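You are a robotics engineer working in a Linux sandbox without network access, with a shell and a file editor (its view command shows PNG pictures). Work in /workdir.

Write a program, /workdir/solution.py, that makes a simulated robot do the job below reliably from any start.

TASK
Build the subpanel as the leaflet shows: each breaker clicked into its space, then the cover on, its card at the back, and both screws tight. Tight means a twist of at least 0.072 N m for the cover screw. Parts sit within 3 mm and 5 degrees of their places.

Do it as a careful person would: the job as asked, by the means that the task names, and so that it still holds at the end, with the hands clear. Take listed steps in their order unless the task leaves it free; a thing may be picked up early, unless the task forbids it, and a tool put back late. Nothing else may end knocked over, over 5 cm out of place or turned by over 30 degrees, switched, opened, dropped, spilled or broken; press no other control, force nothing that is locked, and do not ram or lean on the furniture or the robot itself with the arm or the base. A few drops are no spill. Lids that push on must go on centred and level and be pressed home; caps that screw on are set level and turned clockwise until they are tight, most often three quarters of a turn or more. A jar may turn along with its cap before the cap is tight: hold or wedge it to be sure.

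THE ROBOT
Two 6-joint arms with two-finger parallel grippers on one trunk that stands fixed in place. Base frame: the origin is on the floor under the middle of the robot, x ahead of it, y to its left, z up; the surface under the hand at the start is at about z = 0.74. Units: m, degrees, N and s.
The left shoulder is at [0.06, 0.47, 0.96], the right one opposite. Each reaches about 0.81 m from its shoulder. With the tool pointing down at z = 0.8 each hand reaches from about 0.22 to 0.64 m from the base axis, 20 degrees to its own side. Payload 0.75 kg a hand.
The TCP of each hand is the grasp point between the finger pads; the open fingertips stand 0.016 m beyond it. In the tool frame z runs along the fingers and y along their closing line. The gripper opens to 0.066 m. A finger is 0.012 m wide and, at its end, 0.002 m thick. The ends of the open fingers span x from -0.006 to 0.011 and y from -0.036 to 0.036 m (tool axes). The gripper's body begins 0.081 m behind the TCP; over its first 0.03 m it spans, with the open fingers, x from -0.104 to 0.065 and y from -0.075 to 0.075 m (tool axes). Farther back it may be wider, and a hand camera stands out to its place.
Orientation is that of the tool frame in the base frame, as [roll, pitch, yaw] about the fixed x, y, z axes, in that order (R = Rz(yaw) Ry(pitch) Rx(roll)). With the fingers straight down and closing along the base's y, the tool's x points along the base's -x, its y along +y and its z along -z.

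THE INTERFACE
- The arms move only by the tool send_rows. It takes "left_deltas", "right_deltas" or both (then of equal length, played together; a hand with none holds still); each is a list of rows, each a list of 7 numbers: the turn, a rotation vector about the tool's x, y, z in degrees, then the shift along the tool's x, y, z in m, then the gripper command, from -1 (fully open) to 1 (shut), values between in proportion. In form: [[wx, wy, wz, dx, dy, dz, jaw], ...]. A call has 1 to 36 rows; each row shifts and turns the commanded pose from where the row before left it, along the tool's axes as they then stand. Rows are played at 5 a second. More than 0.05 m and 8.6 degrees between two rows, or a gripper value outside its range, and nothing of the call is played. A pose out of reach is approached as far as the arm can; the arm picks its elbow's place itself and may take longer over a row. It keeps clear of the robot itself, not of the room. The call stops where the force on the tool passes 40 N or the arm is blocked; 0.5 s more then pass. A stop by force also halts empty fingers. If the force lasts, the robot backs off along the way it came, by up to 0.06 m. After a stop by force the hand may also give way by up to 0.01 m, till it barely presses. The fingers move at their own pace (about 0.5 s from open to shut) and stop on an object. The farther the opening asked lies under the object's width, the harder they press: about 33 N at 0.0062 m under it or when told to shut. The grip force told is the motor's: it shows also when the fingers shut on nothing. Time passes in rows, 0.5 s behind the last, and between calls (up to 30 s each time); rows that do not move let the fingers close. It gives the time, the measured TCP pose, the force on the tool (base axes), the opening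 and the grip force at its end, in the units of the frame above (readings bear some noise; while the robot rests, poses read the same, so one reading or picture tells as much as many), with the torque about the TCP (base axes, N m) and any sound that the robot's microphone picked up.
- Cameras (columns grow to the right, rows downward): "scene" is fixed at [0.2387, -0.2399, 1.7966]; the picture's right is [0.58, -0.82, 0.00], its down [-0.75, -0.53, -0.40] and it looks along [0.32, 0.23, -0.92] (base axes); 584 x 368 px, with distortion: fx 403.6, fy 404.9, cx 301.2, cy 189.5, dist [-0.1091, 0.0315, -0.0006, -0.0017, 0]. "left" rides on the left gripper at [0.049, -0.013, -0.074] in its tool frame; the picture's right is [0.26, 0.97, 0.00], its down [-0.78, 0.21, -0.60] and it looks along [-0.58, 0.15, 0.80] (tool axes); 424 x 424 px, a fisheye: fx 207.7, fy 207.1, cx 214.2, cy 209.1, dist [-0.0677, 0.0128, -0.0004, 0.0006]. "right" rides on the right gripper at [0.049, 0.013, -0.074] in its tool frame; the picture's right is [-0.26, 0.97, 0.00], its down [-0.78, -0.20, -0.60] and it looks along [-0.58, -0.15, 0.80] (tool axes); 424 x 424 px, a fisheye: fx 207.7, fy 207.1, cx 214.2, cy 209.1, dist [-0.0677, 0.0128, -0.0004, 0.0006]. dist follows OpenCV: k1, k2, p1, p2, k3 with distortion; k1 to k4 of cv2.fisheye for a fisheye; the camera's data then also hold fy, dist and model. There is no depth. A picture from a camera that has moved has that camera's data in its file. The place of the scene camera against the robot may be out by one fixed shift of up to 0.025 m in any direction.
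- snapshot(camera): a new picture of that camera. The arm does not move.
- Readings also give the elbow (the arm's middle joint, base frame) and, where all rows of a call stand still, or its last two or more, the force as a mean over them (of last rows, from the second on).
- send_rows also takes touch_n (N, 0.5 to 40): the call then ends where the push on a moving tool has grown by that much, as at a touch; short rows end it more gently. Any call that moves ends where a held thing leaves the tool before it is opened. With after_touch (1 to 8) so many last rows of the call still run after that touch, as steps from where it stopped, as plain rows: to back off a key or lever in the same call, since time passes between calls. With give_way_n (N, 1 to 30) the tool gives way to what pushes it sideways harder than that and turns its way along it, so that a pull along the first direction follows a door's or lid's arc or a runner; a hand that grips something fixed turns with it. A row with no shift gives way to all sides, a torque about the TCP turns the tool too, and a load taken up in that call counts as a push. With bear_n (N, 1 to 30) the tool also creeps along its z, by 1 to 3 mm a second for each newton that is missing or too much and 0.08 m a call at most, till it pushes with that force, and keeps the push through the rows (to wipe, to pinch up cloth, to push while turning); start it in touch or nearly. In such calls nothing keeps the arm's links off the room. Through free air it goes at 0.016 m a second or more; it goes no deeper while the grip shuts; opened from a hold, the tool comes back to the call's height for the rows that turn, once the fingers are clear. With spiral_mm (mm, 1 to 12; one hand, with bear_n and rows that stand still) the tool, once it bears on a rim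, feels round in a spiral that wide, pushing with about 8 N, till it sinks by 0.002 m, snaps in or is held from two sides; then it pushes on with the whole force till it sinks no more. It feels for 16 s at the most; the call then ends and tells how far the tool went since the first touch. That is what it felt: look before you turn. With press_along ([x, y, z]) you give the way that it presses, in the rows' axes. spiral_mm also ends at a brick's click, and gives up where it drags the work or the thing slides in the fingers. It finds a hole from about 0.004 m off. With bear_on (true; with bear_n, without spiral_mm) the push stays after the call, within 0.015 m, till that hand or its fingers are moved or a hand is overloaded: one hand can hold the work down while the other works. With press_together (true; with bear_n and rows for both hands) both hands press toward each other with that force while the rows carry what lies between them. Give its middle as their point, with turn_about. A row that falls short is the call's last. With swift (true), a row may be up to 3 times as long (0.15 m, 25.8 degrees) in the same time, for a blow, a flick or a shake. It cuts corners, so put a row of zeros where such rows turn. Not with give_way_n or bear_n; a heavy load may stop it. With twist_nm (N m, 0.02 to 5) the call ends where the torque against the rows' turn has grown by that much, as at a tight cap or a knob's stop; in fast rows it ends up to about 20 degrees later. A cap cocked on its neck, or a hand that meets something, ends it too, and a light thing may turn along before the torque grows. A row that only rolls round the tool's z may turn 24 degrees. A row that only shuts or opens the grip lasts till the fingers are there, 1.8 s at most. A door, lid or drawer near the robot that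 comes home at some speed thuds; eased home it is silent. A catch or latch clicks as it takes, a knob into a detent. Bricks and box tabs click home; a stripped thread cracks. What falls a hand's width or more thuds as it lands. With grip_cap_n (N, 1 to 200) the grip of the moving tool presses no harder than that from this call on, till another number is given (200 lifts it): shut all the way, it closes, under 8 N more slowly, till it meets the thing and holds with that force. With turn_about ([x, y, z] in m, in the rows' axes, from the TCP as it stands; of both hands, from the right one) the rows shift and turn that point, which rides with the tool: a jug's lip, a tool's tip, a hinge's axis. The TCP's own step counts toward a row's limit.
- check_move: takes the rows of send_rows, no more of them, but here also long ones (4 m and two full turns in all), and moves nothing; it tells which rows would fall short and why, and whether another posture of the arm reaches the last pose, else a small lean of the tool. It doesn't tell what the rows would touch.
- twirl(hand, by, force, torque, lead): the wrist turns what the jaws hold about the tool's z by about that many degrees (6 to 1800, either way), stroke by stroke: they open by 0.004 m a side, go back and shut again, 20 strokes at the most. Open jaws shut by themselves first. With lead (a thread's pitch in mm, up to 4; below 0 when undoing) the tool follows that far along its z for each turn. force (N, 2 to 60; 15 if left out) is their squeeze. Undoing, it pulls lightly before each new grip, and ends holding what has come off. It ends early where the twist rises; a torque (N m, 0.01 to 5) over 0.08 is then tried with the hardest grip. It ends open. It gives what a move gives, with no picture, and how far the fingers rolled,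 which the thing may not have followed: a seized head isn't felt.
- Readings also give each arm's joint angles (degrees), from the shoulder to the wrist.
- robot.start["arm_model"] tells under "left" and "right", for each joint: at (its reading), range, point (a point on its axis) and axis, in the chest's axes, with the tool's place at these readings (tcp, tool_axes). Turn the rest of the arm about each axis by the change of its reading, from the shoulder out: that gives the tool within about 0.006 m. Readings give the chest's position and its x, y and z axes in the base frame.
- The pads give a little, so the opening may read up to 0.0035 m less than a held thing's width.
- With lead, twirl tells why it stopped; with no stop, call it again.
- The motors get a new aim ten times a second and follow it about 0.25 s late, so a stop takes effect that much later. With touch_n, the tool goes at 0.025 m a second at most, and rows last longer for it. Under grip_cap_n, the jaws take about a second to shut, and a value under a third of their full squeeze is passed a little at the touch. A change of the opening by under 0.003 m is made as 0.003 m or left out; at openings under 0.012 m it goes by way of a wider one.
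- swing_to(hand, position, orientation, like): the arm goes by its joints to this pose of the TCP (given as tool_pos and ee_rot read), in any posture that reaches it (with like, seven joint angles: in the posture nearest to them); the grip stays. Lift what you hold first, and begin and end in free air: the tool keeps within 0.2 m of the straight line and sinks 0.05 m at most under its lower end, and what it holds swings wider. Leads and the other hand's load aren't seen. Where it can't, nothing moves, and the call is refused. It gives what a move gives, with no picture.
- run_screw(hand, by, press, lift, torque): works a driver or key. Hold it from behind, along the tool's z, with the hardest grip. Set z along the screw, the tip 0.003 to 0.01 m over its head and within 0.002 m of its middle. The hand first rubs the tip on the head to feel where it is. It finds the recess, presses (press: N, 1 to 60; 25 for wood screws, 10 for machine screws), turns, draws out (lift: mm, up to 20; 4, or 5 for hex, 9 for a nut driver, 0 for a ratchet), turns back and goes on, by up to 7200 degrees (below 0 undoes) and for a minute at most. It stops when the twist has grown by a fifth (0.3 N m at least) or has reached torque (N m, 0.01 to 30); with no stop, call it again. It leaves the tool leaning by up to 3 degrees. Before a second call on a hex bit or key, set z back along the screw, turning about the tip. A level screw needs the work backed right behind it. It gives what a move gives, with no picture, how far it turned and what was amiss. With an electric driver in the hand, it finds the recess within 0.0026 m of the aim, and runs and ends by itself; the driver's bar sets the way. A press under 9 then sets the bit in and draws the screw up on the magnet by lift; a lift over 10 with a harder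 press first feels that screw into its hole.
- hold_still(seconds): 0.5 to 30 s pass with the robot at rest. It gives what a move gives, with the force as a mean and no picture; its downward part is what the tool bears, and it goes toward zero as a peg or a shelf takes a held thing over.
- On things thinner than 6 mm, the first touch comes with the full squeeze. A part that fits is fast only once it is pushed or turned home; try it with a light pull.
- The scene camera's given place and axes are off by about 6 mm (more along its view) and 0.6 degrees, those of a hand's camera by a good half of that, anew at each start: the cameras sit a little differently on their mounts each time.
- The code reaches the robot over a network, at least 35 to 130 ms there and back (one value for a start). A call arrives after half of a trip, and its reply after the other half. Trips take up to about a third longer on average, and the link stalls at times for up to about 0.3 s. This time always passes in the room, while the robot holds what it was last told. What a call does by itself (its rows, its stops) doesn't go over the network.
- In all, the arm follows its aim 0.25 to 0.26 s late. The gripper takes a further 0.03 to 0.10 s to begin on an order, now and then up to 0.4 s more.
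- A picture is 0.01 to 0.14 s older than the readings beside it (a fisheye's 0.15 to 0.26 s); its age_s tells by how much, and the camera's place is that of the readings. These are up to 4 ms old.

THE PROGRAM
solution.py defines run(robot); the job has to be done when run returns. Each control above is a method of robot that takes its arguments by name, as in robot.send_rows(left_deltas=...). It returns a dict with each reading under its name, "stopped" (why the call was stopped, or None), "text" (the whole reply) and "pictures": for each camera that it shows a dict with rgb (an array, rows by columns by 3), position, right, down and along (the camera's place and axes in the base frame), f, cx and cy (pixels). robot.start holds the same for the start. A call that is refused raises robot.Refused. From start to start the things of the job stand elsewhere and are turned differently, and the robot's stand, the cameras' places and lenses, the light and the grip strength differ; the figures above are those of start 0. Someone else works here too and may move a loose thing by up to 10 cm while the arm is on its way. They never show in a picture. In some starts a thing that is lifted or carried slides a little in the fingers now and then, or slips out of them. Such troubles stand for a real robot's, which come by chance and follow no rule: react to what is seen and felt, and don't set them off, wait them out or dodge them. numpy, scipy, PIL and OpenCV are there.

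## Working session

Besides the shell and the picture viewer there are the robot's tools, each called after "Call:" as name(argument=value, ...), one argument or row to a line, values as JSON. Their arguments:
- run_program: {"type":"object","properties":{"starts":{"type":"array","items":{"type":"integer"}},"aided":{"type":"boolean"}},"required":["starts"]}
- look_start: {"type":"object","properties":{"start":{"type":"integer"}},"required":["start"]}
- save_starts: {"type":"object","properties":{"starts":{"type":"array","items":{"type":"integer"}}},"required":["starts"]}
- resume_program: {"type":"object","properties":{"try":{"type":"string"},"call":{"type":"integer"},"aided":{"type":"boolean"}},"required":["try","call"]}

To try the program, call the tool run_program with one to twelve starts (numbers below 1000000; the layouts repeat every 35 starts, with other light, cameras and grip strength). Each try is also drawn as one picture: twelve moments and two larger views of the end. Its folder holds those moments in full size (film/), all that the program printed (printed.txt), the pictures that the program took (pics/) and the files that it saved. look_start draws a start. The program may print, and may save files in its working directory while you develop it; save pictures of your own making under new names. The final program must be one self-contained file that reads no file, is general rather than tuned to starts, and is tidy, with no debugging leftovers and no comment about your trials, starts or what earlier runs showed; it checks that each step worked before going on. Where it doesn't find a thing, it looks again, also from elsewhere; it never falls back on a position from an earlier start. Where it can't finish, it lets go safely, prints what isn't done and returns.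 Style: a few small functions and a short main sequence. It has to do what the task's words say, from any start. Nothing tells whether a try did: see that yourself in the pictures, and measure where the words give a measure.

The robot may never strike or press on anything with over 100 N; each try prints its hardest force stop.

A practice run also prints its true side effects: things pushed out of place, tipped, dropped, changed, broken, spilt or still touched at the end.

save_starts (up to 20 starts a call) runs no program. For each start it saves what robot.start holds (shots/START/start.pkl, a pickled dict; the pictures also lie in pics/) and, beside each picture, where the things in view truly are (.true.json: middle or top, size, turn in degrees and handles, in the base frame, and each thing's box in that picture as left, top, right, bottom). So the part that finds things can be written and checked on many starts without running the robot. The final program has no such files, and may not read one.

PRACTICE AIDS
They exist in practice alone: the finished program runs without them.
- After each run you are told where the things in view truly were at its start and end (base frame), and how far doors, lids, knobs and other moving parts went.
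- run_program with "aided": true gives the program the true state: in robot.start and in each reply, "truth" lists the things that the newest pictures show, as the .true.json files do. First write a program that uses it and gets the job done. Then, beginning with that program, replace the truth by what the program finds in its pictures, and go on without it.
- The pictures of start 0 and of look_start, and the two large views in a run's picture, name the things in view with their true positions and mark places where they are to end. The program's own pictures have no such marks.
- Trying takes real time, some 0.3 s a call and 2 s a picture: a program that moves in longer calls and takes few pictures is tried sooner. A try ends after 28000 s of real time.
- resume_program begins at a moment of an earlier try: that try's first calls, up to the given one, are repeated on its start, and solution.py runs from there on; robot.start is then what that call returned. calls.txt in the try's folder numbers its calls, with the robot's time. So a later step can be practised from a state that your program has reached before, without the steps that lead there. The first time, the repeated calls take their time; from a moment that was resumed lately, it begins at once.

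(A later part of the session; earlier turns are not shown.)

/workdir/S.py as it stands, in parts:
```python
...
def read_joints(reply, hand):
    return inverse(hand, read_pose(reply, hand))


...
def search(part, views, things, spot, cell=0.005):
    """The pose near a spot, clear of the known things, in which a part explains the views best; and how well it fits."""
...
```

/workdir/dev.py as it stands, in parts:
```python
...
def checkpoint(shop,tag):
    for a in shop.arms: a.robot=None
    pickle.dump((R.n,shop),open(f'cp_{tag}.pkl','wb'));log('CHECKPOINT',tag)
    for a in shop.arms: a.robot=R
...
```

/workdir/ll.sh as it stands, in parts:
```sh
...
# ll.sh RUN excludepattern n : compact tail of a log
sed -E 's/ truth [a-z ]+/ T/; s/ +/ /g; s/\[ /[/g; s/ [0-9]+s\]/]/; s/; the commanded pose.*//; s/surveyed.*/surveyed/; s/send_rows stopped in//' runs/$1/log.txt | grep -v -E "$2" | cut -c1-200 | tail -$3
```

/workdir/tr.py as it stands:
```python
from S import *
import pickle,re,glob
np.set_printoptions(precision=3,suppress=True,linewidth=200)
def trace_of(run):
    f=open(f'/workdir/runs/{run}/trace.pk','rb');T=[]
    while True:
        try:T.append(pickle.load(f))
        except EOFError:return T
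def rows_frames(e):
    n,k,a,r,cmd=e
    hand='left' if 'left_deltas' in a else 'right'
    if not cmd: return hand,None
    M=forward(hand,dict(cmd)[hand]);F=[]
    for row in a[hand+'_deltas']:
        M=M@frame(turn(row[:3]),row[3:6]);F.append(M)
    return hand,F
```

Call:
run_program(
  starts=[47,54,64,53,35,55,36,39,41,42,43,46],
  aided=true,
)

```text
start 47: the program ran to its end; ended at 1896 s after 969 calls; force stops 1, the hardest at 40 N; side effects: none; picture: runs/046_start47/film.png
truly, at the start (base frame, m): panel cover middle [0.628, 0.336, 0.756], turned 170.0 degrees; double breaker middle [0.649, -0.295, 0.765], turned 90.0 degrees; single breaker middle [0.397, 0.133, 0.782], turned -120.0 degrees; single breaker middle [0.298, -0.157, 0.752], turned -137.0 degrees; single breaker middle [0.28, 0.065, 0.752], turned 170.0 degrees; single breaker middle [0.46, -0.329, 0.752], turned -121.0 degrees; single breaker middle [0.604, 0.173, 0.782], turned 103.0 degrees; single breaker middle [0.412, -0.486, 0.752], turned -144.0 degrees; panel screwdriver middle [0.414, -0.086, 0.755], turned -103.0 degrees; subpanel box middle [0.57, -0.05, 0.777], turned -90.0 degrees
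truly, at the end (base frame, m): panel cover middle [0.32, -0.176, 0.821], turned -92.0 degrees; double breaker middle [0.322, -0.1, 0.794], turned -92.0 degrees; single breaker middle [0.316, -0.265, 0.794], turned -92.0 degrees; single breaker middle [0.32, -0.163, 0.794], turned -92.0 degrees; single breaker middle [0.319, -0.188, 0.794], turned -92.0 degrees; single breaker middle [0.318, -0.214, 0.794], turned -92.0 degrees; single breaker middle [0.317, -0.239, 0.794], turned -92.0 degrees; single breaker middle [0.32, -0.138, 0.794], turned -92.0 degrees; cover screw middle [0.315, -0.298, 0.809], turned -88.0 degrees; panel screwdriver middle [0.278, -0.569, 0.755], turned 136.0 degrees; cover screw holder middle [0.6, -0.38, 0.749], turned -90.0 degrees; subpanel box middle [0.319, -0.176, 0.777], turned -92.0 degrees
calls 969 t 1896 cpu 71

start 54: the program ran to its end; ended at 2426 s after 1220 calls; force stops 1, the hardest at 108 N; side effects: none; picture: runs/046_start54/film.png
truly, at the start (base frame, m): panel cover middle [0.613, 0.196, 0.756], turned -65.0 degrees; double breaker middle [0.662, -0.371, 0.765], turned 144.0 degrees; single breaker middle [0.349, -0.021, 0.752], turned -89.0 degrees; single breaker middle [0.46, -0.342, 0.752], turned -92.0 degrees; single breaker middle [0.384, 0.082, 0.752], turned 115.0 degrees; single breaker middle [0.492, -0.416, 0.782], turned -90.0 degrees; single breaker middle [0.386, 0.217, 0.752], turned 179.0 degrees; single breaker middle [0.479, -0.529, 0.752], turned -151.0 degrees; panel screwdriver middle [0.435, -0.147, 0.755], turned -89.0 degrees; subpanel box middle [0.57, -0.15, 0.777], turned -90.0 degrees
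truly, at the end (base frame, m): panel cover middle [0.312, -0.169, 0.821], turned -94.0 degrees; double breaker middle [0.317, -0.093, 0.794], turned -94.0 degrees; single breaker middle [0.309, -0.207, 0.794], turned -95.0 degrees; single breaker middle [0.312, -0.156, 0.794], turned -94.0 degrees; single breaker middle [0.311, -0.182, 0.794], turned -95.0 degrees; single breaker middle [0.314, -0.131, 0.794], turned -95.0 degrees; single breaker middle [0.307, -0.232, 0.794], turned -95.0 degrees; single breaker middle [0.305, -0.258, 0.794], turned -95.0 degrees; cover screw middle [0.302, -0.291, 0.809], turned 131.0 degrees; cover screw middle [0.321, -0.047, 0.814], turned -32.0 degrees; panel screwdriver middle [0.279, -0.485, 0.755], turned -133.0 degrees; cover screw holder middle [0.61, -0.498, 0.749], turned -120.0 degrees; subpanel box middle [0.311, -0.169, 0.777], turned -94.0 degrees
not done: the screws
calls 1220 t 2426 cpu 174

start 64: the program ran to its end; ended at 2276 s after 1131 calls; force stops 0; side effects: none; picture: runs/046_start64/film.png
truly, at the start (base frame, m): panel cover middle [0.609, 0.383, 0.756], turned -101.0 degrees; double breaker middle [0.649, -0.234, 0.765], turned 179.0 degrees; single breaker middle [0.413, 0.145, 0.782], turned -95.0 degrees; single breaker middle [0.536, -0.212, 0.752], turned -100.0 degrees; single breaker middle [0.322, 0.167, 0.752], turned 15.0 degrees; single breaker middle [0.475, -0.295, 0.752], turned 45.0 degrees; single breaker middle [0.394, 0.336, 0.752], turned -7.0 degrees; single breaker middle [0.306, -0.199, 0.752], turned -134.0 degrees; cover screw middle [0.578, -0.33, 0.743], turned 179.0 degrees; panel screwdriver middle [0.407, -0.017, 0.755], turned -84.0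 degrees; subpanel box middle [0.57, 0.0, 0.777], turned -90.0 degrees
truly, at the end (base frame, m): panel cover middle [0.324, -0.172, 0.821], turned -84.0 degrees; double breaker middle [0.317, -0.097, 0.794], turned -84.0 degrees; single breaker middle [0.329, -0.21, 0.794], turned -84.0 degrees; single breaker middle [0.324, -0.16, 0.794], turned -84.0 degrees; single breaker middle [0.326, -0.185, 0.794], turned -84.0 degrees; single breaker middle [0.335, -0.261, 0.794], turned -84.0 degrees; single breaker middle [0.332, -0.236, 0.794], turned -84.0 degrees; single breaker middle [0.321, -0.135, 0.794], turned -84.0 degrees; cover screw middle [0.338, -0.294, 0.809], turned -69.0 degrees; cover screw middle [0.312, -0.051, 0.809], turned -69.0 degrees; panel screwdriver middle [0.317, -0.556, 0.755], turned 74.0 degrees; subpanel box middle [0.325, -0.172, 0.777], turned -84.0 degrees
calls 1131 t 2276 cpu 96

start 53: the program ran to its end; ended at 2270 s after 1147 calls; force stops 0; side effects: none; picture: runs/046_start53/film.png
truly, at the start (base frame, m): panel cover middle [0.627, 0.263, 0.756], turned -85.0 degrees; double breaker middle [0.671, -0.256, 0.765], turned -29.0 degrees; single breaker middle [0.343, 0.077, 0.752], turned -37.0 degrees; single breaker middle [0.533, -0.252, 0.752], turned -17.0 degrees; single breaker middle [0.403, 0.198, 0.782], turned -113.0 degrees; single breaker middle [0.43, -0.266, 0.752], turned 84.0 degrees; single breaker middle [0.381, 0.306, 0.752], turned -23.0 degrees; single breaker middle [0.465, -0.429, 0.752], turned -18.0 degrees; panel screwdriver middle [0.455, -0.038, 0.755], turned -90.0 degrees; subpanel box middle [0.57, -0.05, 0.777], turned -90.0 degrees
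truly, at the end (base frame, m): panel cover middle [0.323, -0.087, 0.821], turned -94.0 degrees; double breaker middle [0.329, -0.01, 0.794], turned -94.0 degrees; single breaker middle [0.318, -0.175, 0.794], turned -94.0 degrees; single breaker middle [0.325, -0.074, 0.794], turned -94.0 degrees; single breaker middle [0.323, -0.099, 0.794], turned -94.0 degrees; single breaker middle [0.326, -0.048, 0.794], turned -94.0 degrees; single breaker middle [0.32, -0.15, 0.794], turned -94.0 degrees; single breaker middle [0.321, -0.124, 0.794], turned -94.0 degrees; cover screw middle [0.316, -0.208, 0.814], turned 18.0 degrees; panel screwdriver middle [0.28, -0.573, 0.755], turned 90.0 degrees; cover screw holder middle [0.6, -0.38, 0.749], turned -90.0 degrees
not done: the screws
calls 1147 t 2270 cpu 183

start 35: the program ran to its end; ended at 4565 s after 2266 calls; force stops 1, the hardest at 73 N; side effects: none; picture: runs/046_start35/film.png
truly, at the start (base frame, m): panel cover middle [0.714, 0.253, 0.756], turned -107.0 degrees; double breaker middle [0.686, -0.311, 0.765], turned -64.0 degrees; single breaker middle [0.526, 0.136, 0.752], turned 10.0 degrees; single breaker middle [0.524, -0.308, 0.752], turned -4.0 degrees; single breaker middle [0.415, 0.16, 0.752], turned -102.0 degrees; single breaker middle [0.529, -0.392, 0.782], turned -98.0 degrees; single breaker middle [0.532, 0.278, 0.752], turned -2.0 degrees; single breaker middle [0.549, -0.47, 0.752], turned 169.0 degrees; panel screwdriver middle [0.465, -0.1, 0.755], turned -112.0 degrees; subpanel box middle [0.62, -0.1, 0.777], turned -90.0 degrees
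truly, at the end (base frame, m): panel cover middle [0.313, -0.18, 0.821], turned -95.0 degrees; double breaker middle [0.319, -0.104, 0.794], turned -95.0 degrees; single breaker middle [0.305, -0.268, 0.794], turned -95.0 degrees; single breaker middle [0.313, -0.167, 0.794], turned -95.0 degrees; single breaker middle [0.311, -0.192, 0.794], turned -95.0 degrees; single breaker middle [0.316, -0.142, 0.794], turned -95.0 degrees; single breaker middle [0.307, -0.243, 0.794], turned -95.0 degrees; single breaker middle [0.309, -0.218, 0.794], turned -95.0 degrees; cover screw middle [0.302, -0.301, 0.81], turned 124.0 degrees; panel screwdriver middle [0.292, -0.597, 0.755], turned -97.0 degrees; subpanel box middle [0.312, -0.18, 0.777], turned -95.0 degrees; cover screw holder middle [0.65, -0.43, 0.749], turned -90.0 degrees
calls 2266 t 4565 cpu 265

start 55: the program ran to its end; ended at 2773 s after 1385 calls; force stops 0; side effects: none; picture: runs/046_start55/film.png
truly, at the start (base frame, m): panel cover middle [0.647, 0.319, 0.756], turned -92.0 degrees; double breaker middle [0.662, -0.231, 0.765], turned -180.0 degrees; single breaker middle [0.415, 0.198, 0.752], turned -105.0 degrees; single breaker middle [0.469, -0.204, 0.752], turned 144.0 degrees; single breaker middle [0.499, 0.324, 0.752], turned -160.0 degrees; single breaker middle [0.419, -0.282, 0.782], turned -100.0 degrees; single breaker middle [0.381, 0.388, 0.752], turned 109.0 degrees; single breaker middle [0.533, -0.324, 0.752], turned -4.0 degrees; cover screw holder middle [0.6, -0.33, 0.749], turned -90.0 degrees; panel screwdriver middle [0.424, -0.024, 0.755], turned -77.0 degrees
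truly, at the end (base frame, m): panel cover middle [0.334, -0.175, 0.821], turned -82.0 degrees; double breaker middle [0.323, -0.099, 0.794], turned -83.0 degrees; single breaker middle [0.344, -0.263, 0.794], turned -83.0 degrees; single breaker middle [0.331, -0.162, 0.794], turned -82.0 degrees; single breaker middle [0.334, -0.188, 0.794], turned -83.0 degrees; single breaker middle [0.328, -0.137, 0.794], turned -83.0 degrees; single breaker middle [0.341, -0.238, 0.794], turned -83.0 degrees; single breaker middle [0.338, -0.213, 0.794], turned -83.0 degrees; cover screw middle [0.349, -0.296, 0.809], turned 20.0 degrees; panel screwdriver middle [0.302, -0.562, 0.755], turned -120.0 degrees; cover screw holder middle [0.6, -0.33, 0.749], turned -90.0 degrees; subpanel box middle [0.333, -0.175, 0.777], turned -82.0 degrees
not done: the screws
calls 1385 t 2772 cpu 193

start 36: the program ran to its end; ended at 7477 s after 3378 calls; force stops 0; side effects: none; picture: runs/046_start36/film.png
truly, at the start (base frame, m): panel cover middle [0.64, 0.417, 0.756], turned 0.0 degrees; double breaker middle [0.64, -0.21, 0.765], turned 104.0 degrees; single breaker middle [0.507, 0.195, 0.782], turned -70.0 degrees; single breaker middle [0.363, -0.173, 0.752], turned 145.0 degrees; single breaker middle [0.472, 0.241, 0.752], turned 10.0 degrees; single breaker middle [0.512, -0.278, 0.782], turned -89.0 degrees; single breaker middle [0.336, 0.227, 0.752], turned -45.0 degrees; single breaker middle [0.413, -0.386, 0.752], turned 157.0 degrees; panel screwdriver middle [0.403, 0.045, 0.755], turned -83.0 degrees; subpanel box middle [0.57, 0.0, 0.777], turned -90.0 degrees
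truly, at the end (base frame, m): panel cover middle [0.64, 0.417, 0.756], turned 0.0 degrees; double breaker middle [0.319, 0.008, 0.794], turned -88.0 degrees; single breaker middle [0.507, 0.195, 0.782], turned -70.0 degrees; single breaker middle [0.301, -0.335, 0.782], turned 61.0 degrees; single breaker middle [0.472, 0.241, 0.752], turned 10.0 degrees; single breaker middle [0.319, -0.054, 0.792], turned -84.0 degrees; single breaker middle [0.336, 0.227, 0.752], turned -45.0 degrees; single breaker middle [0.413, -0.386, 0.752], turned 157.0 degrees; panel screwdriver middle [0.279, -0.556, 0.755], turned -136.0 degrees; cover screw holder middle [0.6, -0.33, 0.749], turned -90.0 degrees
not done: the red breaker at space 3, the blue breaker at space 4, the yellow breaker at space 5, the red breaker at space 6, the blue breaker at space 7, the red breaker at space 8, the cover, the screws
calls 3378 t 7477 cpu 720

start 39: the program ran to its end; ended at 10377 s after 4678 calls; force stops 0; side effects: none; picture: runs/046_start39/film.png
truly, at the start (base frame, m): panel cover middle [0.635, 0.265, 0.756], turned -90.0 degrees; double breaker middle [0.674, -0.262, 0.765], turned -18.0 degrees; single breaker middle [0.295, 0.106, 0.752], turned 69.0 degrees; single breaker middle [0.422, -0.227, 0.752], turned 67.0 degrees; single breaker middle [0.478, 0.252, 0.752], turned -140.0 degrees; single breaker middle [0.494, -0.338, 0.752], turned 177.0 degrees; single breaker middle [0.356, 0.305, 0.752], turned -93.0 degrees; single breaker middle [0.436, -0.473, 0.752], turned 33.0 degrees; panel screwdriver middle [0.386, -0.062, 0.755], turned -120.0 degrees; subpanel box middle [0.57, -0.05, 0.777], turned -90.0 degrees
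truly, at the end (base frame, m): panel cover middle [0.635, 0.265, 0.756], turned -90.0 degrees; double breaker middle [0.303, -0.012, 0.794], turned -85.0 degrees; single breaker middle [0.298, 0.18, 0.752], turned -167.0 degrees; single breaker middle [0.309, -0.076, 0.794], turned -85.0 degrees; single breaker middle [0.311, -0.101, 0.794], turned -85.0 degrees; single breaker middle [0.32, -0.178, 0.776], turned 6.0 degrees; single breaker middle [0.356, 0.305, 0.752], turned -93.0 degrees; single breaker middle [0.306, -0.05, 0.794], turned -85.0 degrees; cover screw middle [0.717, -0.376, 0.743], turned 104.0 degrees; panel screwdriver middle [0.267, -0.574, 0.755], turned 135.0 degrees; cover screw holder middle [0.6, -0.38, 0.749], turned -90.0 degrees
not done: the red breaker at space 6, the blue breaker at space 7, the red breaker at space 8, the cover, the screws
calls 4678 t 10377 cpu 1003

start 41: the program ran to its end; ended at 3871 s after 1952 calls; force stops 0; side effects: none; picture: runs/046_start41/film.png
truly, at the start (base frame, m): panel cover middle [0.689, 0.294, 0.756], turned -102.0 degrees; double breaker middle [0.642, -0.28, 0.765], turned 80.0 degrees; single breaker middle [0.373, 0.123, 0.752], turned 110.0 degrees; single breaker middle [0.52, -0.252, 0.752], turned 103.0 degrees; single breaker middle [0.478, 0.249, 0.752], turned -9.0 degrees; single breaker middle [0.328, -0.194, 0.752], turned 89.0 degrees; single breaker middle [0.34, 0.293, 0.752], turned -40.0 degrees; single breaker middle [0.314, -0.357, 0.752], turned 168.0 degrees; cover screw middle [0.513, -0.333, 0.743], turned 21.0 degrees; panel screwdriver middle [0.43, -0.07, 0.755], turned -97.0 degrees; subpanel box middle [0.57, -0.05, 0.777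], turned -90.0 degrees
truly, at the end (base frame, m): panel cover middle [0.312, -0.173, 0.821], turned -93.0 degrees; double breaker middle [0.315, -0.097, 0.794], turned -93.0 degrees; single breaker middle [0.306, -0.262, 0.794], turned -93.0 degrees; single breaker middle [0.311, -0.16, 0.794], turned -93.0 degrees; single breaker middle [0.31, -0.186, 0.794], turned -93.0 degrees; single breaker middle [0.313, -0.135, 0.794], turned -93.0 degrees; single breaker middle [0.308, -0.236, 0.794], turned -93.0 degrees; single breaker middle [0.309, -0.211, 0.794], turned -93.0 degrees; cover screw middle [0.305, -0.295, 0.809], turned 5.0 degrees; cover screw middle [0.311, -0.056, 0.819], turned -66.0 degrees; panel screwdriver middle [0.289, -0.583, 0.755], turned -104.0 degrees; cover screw holder middle [0.6, -0.38, 0.749], turned -90.0 degrees; subpanel box middle [0.311, -0.173, 0.777], turned -93.0 degrees
not done: the screws
calls 1952 t 3871 cpu 298

start 42: the program ran to its end; ended at 4958 s after 2376 calls; force stops 0; side effects: none; picture: runs/046_start42/film.png
truly, at the start (base frame, m): panel cover middle [0.72, 0.295, 0.756], turned -103.0 degrees; double breaker middle [0.659, -0.274, 0.765], turned 166.0 degrees; single breaker middle [0.52, 0.16, 0.752], turned 140.0 degrees; single breaker middle [0.553, -0.229, 0.752], turned 9.0 degrees; single breaker middle [0.348, 0.125, 0.752], turned 51.0 degrees; single breaker middle [0.354, -0.255, 0.752], turned 128.0 degrees; single breaker middle [0.506, 0.295, 0.752], turned 124.0 degrees; single breaker middle [0.488, -0.384, 0.752], turned -94.0 degrees; panel screwdriver middle [0.479, -0.048, 0.755], turned -104.0 degrees; subpanel box middle [0.62, -0.05, 0.777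], turned -90.0 degrees
truly, at the end (base frame, m): panel cover middle [0.319, -0.172, 0.821], turned -93.0 degrees; double breaker middle [0.323, -0.097, 0.794], turned -93.0 degrees; single breaker middle [0.317, -0.211, 0.794], turned -93.0 degrees; single breaker middle [0.32, -0.16, 0.794], turned -93.0 degrees; single breaker middle [0.319, -0.186, 0.794], turned -93.0 degrees; single breaker middle [0.321, -0.135, 0.794], turned -93.0 degrees; single breaker middle [0.316, -0.237, 0.794], turned -93.0 degrees; single breaker middle [0.315, -0.262, 0.794], turned -93.0 degrees; cover screw middle [0.325, -0.051, 0.809], turned 125.0 degrees; cover screw middle [0.313, -0.295, 0.809], turned 175.0 degrees; panel screwdriver middle [0.282, -0.575, 0.748], turned 89.0 degrees; subpanel box middle [0.319, -0.173, 0.777], turned -93.0 degrees; cover screw holder middle [0.65, -0.38, 0.749], turned -90.0 degrees
calls 2376 t 4958 cpu 348

start 43: the program ran to its end; ended at 9327 s after 4280 calls; force stops 0; side effects: none; picture: runs/046_start43/film.png
truly, at the start (base frame, m): panel cover middle [0.7, 0.253, 0.756], turned 71.0 degrees; double breaker middle [0.595, -0.357, 0.765], turned -44.0 degrees; single breaker middle [0.349, -0.031, 0.752], turned -85.0 degrees; single breaker middle [0.302, -0.222, 0.752], turned -32.0 degrees; single breaker middle [0.437, 0.117, 0.782], turned -91.0 degrees; single breaker middle [0.352, -0.362, 0.752], turned -80.0 degrees; single breaker middle [0.329, 0.179, 0.752], turned 27.0 degrees; single breaker middle [0.47, -0.511, 0.782], turned -74.0 degrees; panel screwdriver middle [0.452, -0.116, 0.755], turned -90.0 degrees; subpanel box middle [0.57, -0.15, 0.777], turned -90.0 degrees
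truly, at the end (base frame, m): panel cover middle [0.7, 0.253, 0.756], turned 71.0 degrees; double breaker middle [0.32, -0.016, 0.794], turned -93.0 degrees; single breaker middle [0.325, -0.498, 0.752], turned 105.0 degrees; single breaker middle [0.284, -0.155, 0.776], turned 177.0 degrees; single breaker middle [0.463, -0.355, 0.782], turned -14.0 degrees; single breaker middle [0.318, -0.054, 0.794], turned -93.0 degrees; single breaker middle [0.329, 0.179, 0.752], turned 27.0 degrees; single breaker middle [0.47, -0.511, 0.782], turned -74.0 degrees; panel screwdriver middle [0.26, -0.573, 0.755], turned 120.0 degrees; cover screw holder middle [0.6, -0.48, 0.749], turned -90.0 degrees
not done: the blue breaker at space 4, the yellow breaker at space 5, the red breaker at space 6, the blue breaker at space 7, the red breaker at space 8, the cover, the screws
calls 4280 t 9327 cpu 934

start 46: the program ran to its end; ended at 6835 s after 3241 calls; force stops 0; side effects: none; picture: runs/046_start46/film.png
truly, at the start (base frame, m): panel cover middle [0.659, 0.299, 0.756], turned -78.0 degrees; double breaker middle [0.554, -0.278, 0.765], turned -175.0 degrees; single breaker middle [0.326, 0.089, 0.752], turned -173.0 degrees; single breaker middle [0.363, -0.261, 0.752], turned 156.0 degrees; single breaker middle [0.487, 0.171, 0.782], turned -106.0 degrees; single breaker middle [0.478, -0.317, 0.782], turned 2.0 degrees; single breaker middle [0.384, 0.289, 0.752], turned -174.0 degrees; single breaker middle [0.513, -0.459, 0.752], turned 174.0 degrees; cover screw middle [0.656, -0.401, 0.743], turned 151.0 degrees; panel screwdriver middle [0.448, -0.045, 0.755], turned -93.0 degrees; subpanel box middle [0.57, -0.05, 0.777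], turned -90.0 degrees
truly, at the end (base frame, m): panel cover middle [0.324, -0.165, 0.821], turned -92.0 degrees; double breaker middle [0.325, -0.09, 0.794], turned -92.0 degrees; single breaker middle [0.322, -0.204, 0.794], turned -92.0 degrees; single breaker middle [0.321, -0.23, 0.794], turned -92.0 degrees; single breaker middle [0.323, -0.179, 0.794], turned -92.0 degrees; single breaker middle [0.321, -0.255, 0.794], turned -92.0 degrees; single breaker middle [0.323, -0.154, 0.794], turned -92.0 degrees; single breaker middle [0.324, -0.128, 0.794], turned -92.0 degrees; cover screw middle [0.32, -0.288, 0.809], turned -45.0 degrees; subpanel box middle [0.323, -0.166, 0.777], turned -92.0 degrees
not done: the screws
calls 3241 t 6835 cpu 694
```

```bash
cd /workdir; for s in 47 54 64 53 35 55; do echo "== $s"; grep -E "SETBACK|!!|REFUSED|blocked|Traceback|Error" runs/046_start$s/log.txt | grep -v -E "heard: snap|twist|torque" | sed -E 's/ +/ /g; s/ [0-9]+s\]/]/; s/; the commanded pose.*//; s/send_rows stopped in//' | cut -c1-170 | head -22; done
```

```text
== 47
[398] !!  row 3 (right hand): the force on the tool passed its limit at 40 N (the readings are from after the stop)
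== 54
[675] !!  row 8 (right hand): the force on the tool passed its limit at 108 N (the readings are from after the stop)
[709] !!  row 18 (right hand): the held thing left the tool
[758] SETBACK a screw is not in its hole
[897] !!  row 12 (right hand): the held thing left the tool
[901] SETBACK the screw is not in the fingers
[1011] SETBACK the screw is not where it was
[1120] SETBACK no screw can be taken
[1218] SETBACK no screw can be taken
== 64
[119] SETBACK the red is not where it was
[923] !!  row 31 (right hand): the held thing left the tool
== 53
[205] !!  row 32 (right hand): the held thing left the tool
[205] SETBACK the right arm was stopped on its way
[793] SETBACK no screw can be taken
[881] SETBACK no screw can be taken
[969] SETBACK no screw can be taken
[1057] SETBACK no screw can be taken
[1145] SETBACK no screw can be taken
== 35
[303] !!  row 7 (right hand): the held thing left the tool
[303] SETBACK the right arm was stopped on its way
[525] !!  row 6 (right hand): the held thing left the tool
[525] SETBACK the right arm was stopped on its way
[657] SETBACK the blue is not in the fingers
[1118] SETBACK the screw is not in the fingers
[1218] SETBACK the screw is not in the fingers
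[1318] !!  row 2 (right hand): the held thing left the tool
[1318] SETBACK the screw is not in the fingers
[1513] !!  row 18 (right hand): the force on the tool passed its limit at 73 N (the readings are from after the stop)
[1521] !! send_rows right hand out of reach, approached as far as the arm can: row 1 (row 1: joint 6 at its end (1 is at the shoulder); short by 0.005 m and 4.0 degrees)
[1522] !! send_rows right hand out of reach, approached as far as the arm can: row 1 (row 1: joint 6 at its end (1 is at the shoulder); short by 0.01 m and 7.0 degrees)
[1523] !! send_rows right hand out of reach, approached as far as the arm can: row 1 (row 1: joint 6 at its end (1 is at the shoulder); short by 0.012 m and 7.0 degrees)
[1529] !! send_rows right hand out of reach, approached as far as the arm can: row 1 (row 1: joint 6 at its end (1 is at the shoulder); short by 0.01 m and 4.0 degrees)
[1530] !! send_rows right hand out of reach, approached as far as the arm can: row 2 (row 2: joint 6 at its end (1 is at the shoulder); short by 0.004 m and 2.0 degrees)
[1531] !! send_rows right hand out of reach, approached as far as the arm can: row 1 (row 1: joint 6 at its end (1 is at the shoulder); short by 0.009 m and 6.0 degrees)
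[1532] !! send_rows right hand out of reach, approached as far as the arm can: row 1 (row 1: joint 6 at its end (1 is at the shoulder); short by 0.012 m and 7.0 degrees)
[1533] !! send_rows right hand out of reach, approached as far as the arm can: row 1 (row 1: joint 6 at its end (1 is at the shoulder); short by 0.014 m and 7.0 degrees)
[1534] !! send_rows right hand out of reach, approached as far as the arm can: row 1 (row 1: joint 6 at its end (1 is at the shoulder); short by 0.014 m and 8.0 degrees)
[1540] !! send_rows right hand out of reach, approached as far as the arm can: row 1 (row 1: joint 6 at its end (1 is at the shoulder); short by 0.008 m and 3.0 degrees)
[1541] !! send_rows right hand out of reach, approached as far as the arm can: row 2 (row 2: joint 6 at its end (1 is at the shoulder); short by 0.003 m and 2.0 degrees)
[1542] !! send_rows right hand out of reach, approached as far as the arm can: row 1 (row 1: joint 6 at its end (1 is at the shoulder); short by 0.013 m and 6.0 degrees)
== 55
[880] !!  row 12 (right hand): the held thing left the tool
[891] !!  row 11 (right hand): the held thing left the tool
[947] SETBACK a screw is not in its hole
[1053] SETBACK no screw can be taken
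[1153] SETBACK no screw can be taken
[1280] SETBACK no screw can be taken
[1383] SETBACK no screw can be taken
```

```bash
cd /workdir; export OMP_NUM_THREADS=1; cat lr.sh; ./lr.sh 046_start54 650 760 | cut -c1-170 | head -70; cat > t_c.py <<'E'
import sys
from tr import *
T=trace_of(sys.argv[1])
for e in T:
    n,k,a,r,cmd=e
    if int(sys.argv[2])<=n<=int(sys.argv[3]) and k!='snapshot':
        h=a.get('hand') or ('left' if 'left_deltas' in a else 'right');rows=a.get(h+'_deltas',[])
        print(n,k[:5],h[0],len(rows),np.round(r[h+'_tool_pos'],3),read_joints(r,h).round(0),np.round(r[h+'_contact_force']),r[h+'_width'],(r['stopped'] or '')[11:75])
E
python3 t_c.py 046_start54 668 678
```

```text
#!/bin/bash
# lr.sh RUN from to : log lines by call number
sed -E 's/ truth [a-z ]+/ T/; s/ +/ /g; s/\[ /[/g; s/surveyed.*/surveyed/; s/; the commanded pose.*//; s/ [0-9]+s\]/]/' runs/$1/log.txt | awk -v a=$2 -v b=$3 '{n=substr($1,2)+0} n>=a&&n<=b' | cut -c1-170
[650] confirm box 0.3301 [-0. 0.3 -0.1 0.1 0. -0. ] v121 T[-0. 0.5 -11.3] tilt 0
[654] twirl [0.1 0.8 0.4] 0.0079 299 True [-0.4 1.1 -0.5] 0.06 
[658] confirm box 0.3258 [-0. -0.3 -0.1 -0. 0. 0. ] v122 T[-0. 0.8 -11.2] tilt 0
[665] twirl [-0.7 0.4 -0.4] 0.0079 299 True [-0.5 0.8 -0.3] 0.06 
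[669] confirm box 0.3513 [-0.2 0.3 -0.1 0.1 0. 0. ] v123 T[0.1 0.6 -11.1] tilt 0
[672] twirl [-0. 0.5 0.5] 0.0077 300 True [-0.6 1.1 -0.5] 0.0 
[675] !! send_rows stopped in row 8 (right hand): the force on the tool passed its limit at 108 N (the readings are from after the stop)
[676] confirm box 0.3225 [1.2 2.9 0.1 -0.1 -0. -0.5] v124 T[-1. -0.4 -11.2] tilt 0
[682] twirl [0. -0.5 0.4] 0.0079 299 True [-0.4 0.7 -0.4] -0.01 
[686] confirm box 0.3389 [-0.1 0.2 -0.4 0. 0. 0. ] v125 T[-0.9 -0.5 -10.8] tilt 0
[691] twirl [0.2 -0.4 0.1] 0.0077 300 True [-0.8 0.3 0. ] -0.05 
[695] confirm box 0.332 [0.1 -0.2 0.2 -0. -0. 0. ] v126 T[-0.9 -0.3 -11. ] tilt 0
[701] !! send_rows stopped in row 12 (right hand): the torque grew by the amount asked
[701] twirl [0.4 -0.2 0.6] 0.0074 91 False [-0.7 -0.7 -0. ] -0.07 : the torque grew by the amoun
[705] confirm box 0.4335 [-0.7 -1. 0.2 -0. 0.1 0.1] v127 T[-0.3 0.6 -11.2] tilt 0
[709] !! send_rows stopped in row 18 (right hand): the held thing left the tool
[709] twirl [0.6 0.4 0.6] 0.0077 144 False [-4.6 -4.9 -1. ] -0.02 : the held thing left the tool
[714] run down screw 2329.6946 v128 T[-0.2 0.3 0.5] tilt 0
[719] confirm box 0.3078 [0.3 -1.1 -0.7 -0.3 -0.1 0.1] v129 T[-0.6 1.5 -10.5] tilt 0
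[723] confirm box 0.3468 [-0.3 -0.3 0.1 -0. -0. 0. ] v130 T[-0.2 1.7 -10.6] tilt 0
[729] twirl [-0.1 -0.5 0.2] 0.0 0 False [-0.1 -0.7 -0.2] 0.0 
[733] confirm box 0.223 [-0.1 0.4 0.1 -0. -0. 0. ] v131 T[-0.2 1.3 -10.7] tilt 0
[736] twirl [-0.1 0.5 -1.7] 0.0 0 False [-0.7 0.9 -1.3] 0.02 
[740] confirm box 0.2934 [0.5 -0.1 0. 0. -0. 0. ] v132 T[-0.6 1.5 -10.8] tilt 0
[745] twirl [0. -0.6 -0. ] 0.0 0 False [1.4 -0.1 0.7] 0.04 
[749] confirm box 0.3274 [-0.2 0. -0. -0. 0. 0. ] v133 T[-0.4 1.4 -10.7] tilt 0
[753] twirl [-0.7 0.3 0.4] 0.0 0 False [-0.2 -0.2 0.6] -0.01 
[758] run down screw -0.2635 v134 T[-3.4 -44.3 -13.8] tilt 0
[758] SETBACK a screw is not in its hole
668 send_ r 8 [ 0.305 -0.292  0.836] [  37.    7.  129.   -1.   44. -148.] [ 0.  1. -1.] 0.0161 
670 send_ r 3 [ 0.304 -0.292  0.833] [  37.    7.  130.   -2.   43. -148.] [1. 0. 2.] 0.0161 
671 send_ r 2 [ 0.304 -0.292  0.833] [  37.    7.  130.   -2.   43. -148.] [ 2.  2. 10.] 0.0077 
672 send_ r 36 [ 0.303 -0.292  0.832] [ 37.   7. 130.  -2.  43. 151.] [1. 0. 3.] 0.0079 
673 send_ r 2 [ 0.303 -0.292  0.832] [ 37.   7. 130.  -2.  43. 152.] [-0.  1.  2.] 0.0158 
674 send_ r 36 [ 0.303 -0.294  0.832] [  37.    7.  130.   -2.   43. -106.] [ 0. -1.  4.] 0.0158 
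675 send_ r 8 [ 0.305 -0.291  0.833] [  37.    7.  130.   -1.   43. -149.] [2. 1. 1.] 0.0158 row 8 (right hand): the force on the tool passed its limit at 10
677 send_ r 3 [ 0.305 -0.29   0.835] [  37.    7.  129.   -2.   44. -148.] [-3. -3. -0.] 0.0158 
678 send_ r 3 [ 0.305 -0.29   0.835] [  37.    7.  129.   -2.   44. -148.] [-2. -3. -1.] 0.0158 
```

```bash
cd /workdir; export OMP_NUM_THREADS=1; for s in 47 54 64 53 35 55 41 42 46; do echo "== $s"; awk '/CHECKPOINT 7/{f=1} f' runs/046_start$s/log.txt | grep -E "taken screw|entered|SETBACK|hover|run down|left the tool.*zzz|CHECKPOINT down|held screw|pushed" | sed -E 's/ truth [a-z ]+/ T/; s/ +/ /g; s/\[ /[/g; s/ [0-9]+s\]/]/; s/^(\[[0-9]+\]) hover.*/h/; s/taken screw ([0-9.]+).*/take \1/; s/pushed.*/push/; s/SETBACK/!/; s/ screw//; s/ tilt/ t/; s/CHECKPOINT/CP/' | tr '\n' ' ' | sed 's/h h/hh/g; s/h h/hh/g' | cut -c1-1100; echo; done
```

```text
== 47
[593] take 0.0078 h [612] entered v112 T[-3.3 -2.4 -2.7] t 0 [619] take 0.0082 [645] take 0.0078 h [665] entered v122 T[-2. -1.4 -2. ] t 0 [669] push [767] run down 2569.7472 v135 T[-1.6 -1.2 -0.2] t 0 [857] run down 2254.0897 v146 T[-1.4 -1.7 -0.7] t 0 [857] CP down 

== 54
[548] take 0.0079 h [563] entered v106 T[0.7 0.2 -2.1] t 0 [570] take 0.0079 [597] take 0.0077 h [618] entered v116 T[6.7 -5.6 3. ] t 78 [622] push [714] run down 2329.6946 v128 T[-0.2 0.3 0.5] t 0 [758] run down -0.2635 v134 T[-3.4 -44.3 -13.8] t 0 [758] ! a is not in its hole [856] take 0.0079 [885] take 0.0074 h [901] ! the is not in the fingers [1011] ! the is not where it was [1120] ! no can be taken [1218] ! no can be taken 

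== 64
[762] take 0.0077 h [781] entered v137 T[-5.8 -1.4 -2.7] t 0 [789] take 0.0077 [816] take 0.0077 hh [845] entered v148 T[-6. -0.1 -2. ] t 0 [849] push [941] run down 2387.9385 v160 T[-4.8 2. 0.3] t 0 [1024] run down 2180.6155 v170 T[-4.5 0.7 0.2] t 0 [1024] CP down 

== 53
[752] take 0.008 hhhh [793] entered v130 T[-0.7 1.3 -2. ] t 0 [793] ! no can be taken [881] ! no can be taken [969] ! no can be taken [1057] ! no can be taken [1145] ! no can be taken 

== 35
[1091] take 0.008 h [1109] entered v155 T[-3.2 -3.1 -3. ] t 0 [1118] take 0.0032 [1118] ! the is not in the fingers [1218] take 0.0032 [1218] ! the is not in the fingers [1318] take 0.0 [1318] ! the is not in the fingers [1420] take 0.008 [1447] take 0.008 h [1465] entered v177 T[-2. -2.3 -2. ] t 0 [1469] push [1562] run down 1196.9145 v188 T[-2.9 -3. 1.5] t 0 [1663] run down 2253.7611 v199 T[-2.7 -2. 0.3] t 0 [1663] CP down [2053] ! the driver is not in the fingers [2135] CP down 

== 55
[719] take 0.0078 h [738] entered v127 T[3.3 -1.9 -1.9] t 0 [746] take 0.0078 [773] take 0.0078 hh [805] entered v138 T[-3.8 -1.6 3. ] t 78 [809] push [896] run down 2276.3784 v150 T[4.1 -0.5 0.5] t 0 [947] run down 0.2933 v156 T[-5.9 -5.1 10.9] t 80 [947] ! a is not in its hole [1053] ! no can be taken [1153] ! no can be taken [1280] ! no can be taken [1383] ! no can be taken 

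== 41
[1238] take 0.0078 h [1256] entered v173 T[-10. -2.1 -3. ] t 0 [1264] take 0.0078 [1293] take 0.0078 hhhhhhhhh [1408] entered v191 T[-15. 3.1 3. ] t 78 [1412] push [1509] run down 2218.7872 v203 T[-8.1 -0.2 -0. ] t 0 [1556] run down -0.0482 v209 T[-14.5 -5.7 10.1] t 77 [1556] ! a is not in its hole [1657] ! no can be taken [1755] ! no can be taken [1853] ! no can be taken [1950] ! no can be taken 

== 42
[1715] take 0.0078 hh [1743] entered v211 T[5. -3.2 -2.4] t 0 [1750] take 0.0078 [1778] take 0.0 [1778] ! the is not in the fingers [1878] take 0.0076 h [1897] entered v225 T[6.6 -2.1 -2. ] t 0 [1901] push [1983] run down 2282.387 v237 T[7.9 -2.4 0.6] t 0 [2090] run down 2530.4946 v249 T[6.3 -1.5 1. ] t 0 [2090] CP down [2142] ! forced drop [2256] CP down 

== 46
[1234] take 0.0081 [1261] take 0.0078 hh [1289] entered v175 T[1.4 1.5 -3. ] t 0 [1298] take 0.0078 [1323] take 0.0075 h [1338] entered v185 T[1.9 1.1 -2. ] t 0 [1342] push [1441] run down 2456.9939 v198 T[1.5 1.1 -0.1] t 0 [1538] run down 2287.9331 v208 T[1.2 1.1 -0.6] t 0 [1538] CP down [1592] ! forced drop [1672] CP down [2005] ! thedriver cannot be taken [2083] CP down [2415] ! thedriver cannot be taken [2493] CP down [2826] ! thedriver cannot be taken [2904] CP down [3238] ! thedriver cannot be taken 
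```

```bash
cd /workdir; export OMP_NUM_THREADS=1; ./lr.sh 046_start54 597 618; echo; ./lr.sh 046_start55 773 805; echo; ./lr.sh 046_start47 645 665 | grep -E "facing|tap|hover"; cat t_v2.py; rm -f v/a.png; python3 t_v2.py 5 40 3 046_start54:113 046_start54:114 046_start54:115 046_start54:116 046_start54:134 046_start55:135 046_start55:136 046_start55:137 046_start55:138 046_start55:156 046_start47:119 046_start47:120 046_start47:121 046_start47:122 046_start47:112
```

```text
[597] taken screw 0.0077 [-2. -0.7 -1.9 -0.3 0.4 -0.1]
[598] pinched screw 0.8509 [1.1 -0.4 0. -0. 0. 0.7] v113 T[-2.6 3.7 -0.5] tilt 82
[599] facing (np.float64(-0.0009818309675465459), np.float64(19.505211829824376), 135) [46.9484 46.691 70.2731 45.7549 66.9056 77.1589]
[601] confirm box 0.8092 [-0.1 -1.4 -0.2 -0.1 -0.2 -0.1] v114 T[1. 2. -11.] tilt 0
[603] confirm box 0.8574 [0. 0.1 0. -0. -0. -0.1] v115 T[1. 2. -11.] tilt 0
[608] hover [-0.7112 0.3112 0.6445 -0.1257 -0.3923 -0.194 ] [1.2 1.2 2. ]
[610] tap 0.002 [1.5618 1.1008 0.0057 0.9145 -0.577 0.7232] [-6.3 -6.7 0.8]
[611] tap 0.004 [-0.2355 0.5301 -4.2421 0.3028 -0.4665 0.3187] [0.5 0.6 1.7]
[613] tap 0.006 [1.2323 1.9077 -4.3024 0.8844 -0.3982 0.3432] [-0.8 -0.4 0.8]
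[615] tap 0.008 [0.6717 1.8118 -6.0105 0.9075 -0.2792 0.1001] [0.8 0. 5.9]
[618] entered screw v116 T[6.7 -5.6 3. ] tilt 78
[618] CHECKPOINT in1

[773] taken screw 0.0078 [0.7 -2.4 0.4 -0.3 -0.3 -0.3]
[774] pinched screw 0.0 [0. 0. 0. 0. 0. 0.] v134 T[3.7 0.9 -0.5] tilt 82
[775] facing (-0.002, np.float64(21.410625974472453), 135) [50.9463 52.9367 57.6096 42.3432 74.726 76.6574]
[777] confirm box 0.696 [0.2 -1.3 -0.1 -0.1 0.1 -0.4] v135 T[3.6 -0.7 -11. ] tilt 0
[781] confirm box 0.6155 [-0. 0.1 0. 0. -0. 0. ] v136 T[3.6 -0.7 -11. ] tilt 0
[786] hover [1.6762 -1.854 2.0111 -0.6117 -0.4807 -0.6135] [-0.6 0. -2.8]
[787] tap 0.002 [1.6067 0.1611 -5.2582 -0.837 0.5271 -0.7721] [-6. -7.4 3.3]
[788] tap 0.004 [1.6905 0.2751 -5.2097 -0.8154 0.2321 -0.984 ] [6.9 9.2 -0.2]
[789] tap 0.006 [1.6954 0.3853 -5.2218 -0.4579 -0.0795 -0.6999] [5.6 6.6 -0.4]
[791] tap 0.008 [1.6031 1.1122 -5.4222 0.1395 0.3387 -0.7483] [-0.6 -1.3 9.7]
[793] confirm box 0.5788 [0. -0.2 -0. -0. 0. -0.1] v137 T[3.6 -0.5 -11. ] tilt 0
[797] hover [-0.1626 -0.3579 -1.6595 -0.1184 0.164 -0.3764] [1.7 3.9 -2.9]
[798] tap 0.002 [1.8616 -0.6963 -5.2309 -0.7588 -0.0789 -0.3948] [-7.2 -7.2 4. ]
[799] tap 0.004 [2.06 -0.2924 -5.2621 -0.9711 -0.0367 -0.9595] [7.6 7.7 -0.4]
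[800] tap 0.006 [1.9522 -0.0548 -5.4773 -0.4373 0.3018 -1.0089] [-0.7 -3. 6.9]
[802] tap 0.008 [0.8452 0.7713 -5.9835 0.1635 0.5872 -0.6247] [0.4 0.9 9.7]
[805] entered screw v138 T[-3.8 -1.6 3. ] tilt 78
[805] CHECKPOINT in1

[647] facing (np.float64(-0.000975462842825181), np.float64(27.720910055562925), 150) [47.6246 59.8442 43.8031 39.9997 87.2214 75.7813]
[656] hover [-0.0227 0.048 1.2013 0.2237 0.0441 -0.1277] [2.5 2.9 2.4]
[658] tap 0.002 [-0.1979 1.3397 -1.8466 0.0513 -0.4499 0.343 ] [-2.2 -0.8 1. ]
[660] tap 0.004 [-0.0495 0.0888 -6.5205 0.3365 0.0685 -0.1323] [-2.9 -0.9 1.6]
[661] tap 0.006 [0.0162 0.2762 -6.626 -0.0248 0.2259 -0.2796] [-5.3 -3.8 2. ]
[662] tap 0.008 [-0.1395 0.5875 -7.8748 0.1058 -0.5056 0.3399] [-3.2 -2.7 1.8]
from vw import *
ims=[]
for a in sys.argv[4:]:
    r,*n=a.split(':')
    for v in chosen(load(r),n):
        th=v.things;c=th[0].middle if th[0].solid.radius<.12 else apply(v.tool,[.003,0,.03]);h=int(sys.argv[2]);sc=int(sys.argv[3])
        u=np.round(v.pixels(c)).astype(int);u=np.clip(u,h,423-h);im=cv2.resize((255*(v.rgb[u[1]-h:u[1]+h,u[0]-h:u[0]+h]/255.)**.8).astype(np.uint8),None,fx=sc,fy=sc,interpolation=cv2.INTER_CUBIC)
        for p in v.pixels(outline(th[0],v,th[1:])[0]): cv2.circle(im,tuple(np.round((p-u+h+.5)*sc-.5).astype(int).tolist()),0,(0,255,0),-1)
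        cv2.putText(im,v.tag,(3,14),0,.45,(255,255,0));ims.append(im)
sheet(ims,int(sys.argv[1]))
```

View /workdir/v/a.png

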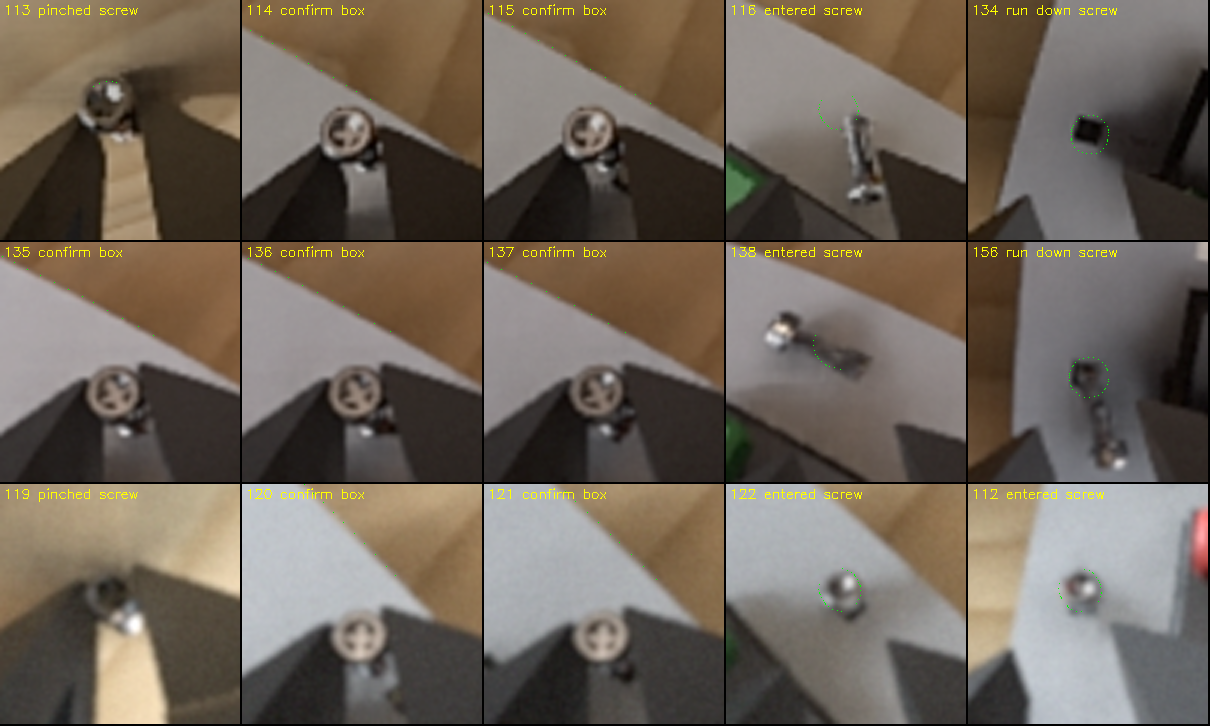

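```bash
cd /workdir; export OMP_NUM_THREADS=1; cat > t_tap.py <<'E'
import glob,re,sys
import numpy as np
for d in sorted(sum((glob.glob(f'runs/{r}_start*') for r in sys.argv[1:]),[])):
    cur=None;out=[]
    for l in open(d+'/log.txt'):
        nums=lambda s:[float(x) for x in re.findall(r'-?\d+\.?\d*(?:e-?\d+)?',s)]
        if 'facing' in l: cur=[];y=re.search(r', (\d+)\) \[ *(\S+) +(\S+)',l).groups();room=re.search(r'facing \((?:np.float64\()?(\S+?)[,)]',l).group(1)
        elif cur is not None and '] hover' in l: v=nums(l.split('hover')[1]);cur.append([f'({np.hypot(*v[:2]):.1f})'])
        elif cur and ' tap ' in l: v=nums(l.split('tap')[1]);cur[-1].append(f'{-v[3]:.1f}');f=v[-1]
        elif cur and 'entered screw' in l:
            print(d[5:].replace('start',''),'yaw',y[0],'q1',y[2][:2],'rm',round(-1000*float(room),1),len(cur),' | '.join(' '.join(c) for c in (cur if len(cur)<4 else cur[:1]+cur[-2:])),'F',f,'tilt',l.split()[-1]);cur=None
E
python3 t_tap.py 035 046
```

```text
035_10 yaw 205 q1 42 rm 2.0 1 (0.2) 2.8 5.4 6.7 7.9 F 1.7 tilt 0
035_10 yaw 150 q1 58 rm 1.1 1 (0.2) 2.2 5.4 5.3 7.5 F 0.3 tilt 0
035_12 yaw 200 q1 42 rm 2.0 2 (0.7) 0.5 0.5 | (0.3) 2.9 3.3 6.1 7.1 F 1.5 tilt 0
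035_14 yaw 205 q1 42 rm 2.0 2 (0.3) 1.1 1.3 | (0.2) 2.7 3.6 5.8 7.0 F 1.7 tilt 0
035_14 yaw 125 q1 47 rm 0.8 1 (0.4) 3.2 3.2 5.6 6.1 F 5.0 tilt 0
035_19 yaw 205 q1 41 rm 2.0 4 (3.0) 1.6 3.8 3.9 4.1 | (0.4) 2.5 4.3 4.5 4.9 | (0.4) 2.2 4.8 4.4 6.3 F 9.9 tilt 82
035_21 yaw 200 q1 46 rm 1.1 1 (0.9) 1.7 3.7 5.3 7.3 F 2.4 tilt 0
035_5 yaw 200 q1 42 rm 2.0 1 (0.2) 2.0 4.4 5.8 7.7 F 2.3 tilt 0
035_9 yaw 210 q1 42 rm 2.0 1 (0.6) 3.2 4.8 6.3 7.1 F 2.0 tilt 0
035_9 yaw 150 q1 58 rm 2.0 1 (0.9) 1.1 3.4 6.7 7.7 F 0.3 tilt 0
046_35 yaw 200 q1 41 rm 2.0 1 (0.6) 1.8 3.7 5.0 8.0 F 2.8 tilt 0
046_35 yaw 130 q1 45 rm 0.4 1 (0.5) 2.3 4.9 5.6 7.5 F 1.3 tilt 0
046_41 yaw 200 q1 43 rm 2.0 1 (0.4) 4.2 4.5 7.6 8.8 F 0.3 tilt 0
046_41 yaw 145 q1 55 rm 2.0 9 (0.4) 3.2 3.2 3.1 | (1.4) 1.1 3.0 3.6 3.6 | (1.0) 1.6 2.0 4.4 5.9 F 3.3 tilt 78
046_42 yaw 200 q1 42 rm 2.0 2 (0.5) 2.9 3.7 4.0 4.1 | (1.0) 1.0 4.3 6.8 7.0 F 2.6 tilt 0
046_42 yaw 135 q1 49 rm 1.1 1 (0.7) 1.4 6.2 7.2 8.1 F -2.4 tilt 0
046_46 yaw 165 q1 34 rm 1.5 2 (1.2) 0.2 0.5 | (0.5) 2.2 3.0 3.9 7.6 F 1.0 tilt 0
046_46 yaw 135 q1 49 rm 1.5 1 (0.4) 1.7 3.7 5.8 9.4 F 4.4 tilt 0
046_47 yaw 200 q1 42 rm 2.0 1 (0.9) 2.6 3.8 6.4 8.8 F 3.0 tilt 0
046_47 yaw 150 q1 59 rm 1.0 1 (0.1) 1.8 6.5 6.6 7.9 F 1.8 tilt 0
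046_53 yaw 225 q1 44 rm 2.0 4 (0.1) 0.6 0.6 | (0.3) 1.0 1.2 | (0.4) 1.8 4.7 6.9 9.4 F 2.1 tilt 0
046_54 yaw 265 q1 42 rm 2.0 1 (0.1) 3.6 3.3 7.1 10.2 F 1.6 tilt 0
046_54 yaw 135 q1 46 rm 1.0 1 (0.8) -0.0 4.2 4.3 6.0 F 5.9 tilt 78
046_55 yaw 195 q1 47 rm 1.4 1 (1.6) 2.8 4.6 7.9 8.3 F -2.4 tilt 0
046_55 yaw 135 q1 52 rm 2.0 2 (2.5) 5.3 5.2 5.2 5.4 | (0.4) 5.2 5.3 5.5 6.0 F 9.7 tilt 78
046_64 yaw 240 q1 47 rm 2.0 1 (0.6) 2.8 3.2 7.7 8.3 F 2.9 tilt 0
046_64 yaw 125 q1 47 rm 0.0 2 (1.0) 1.5 1.5 | (0.6) 1.9 4.1 6.7 7.4 F 1.9 tilt 0
```

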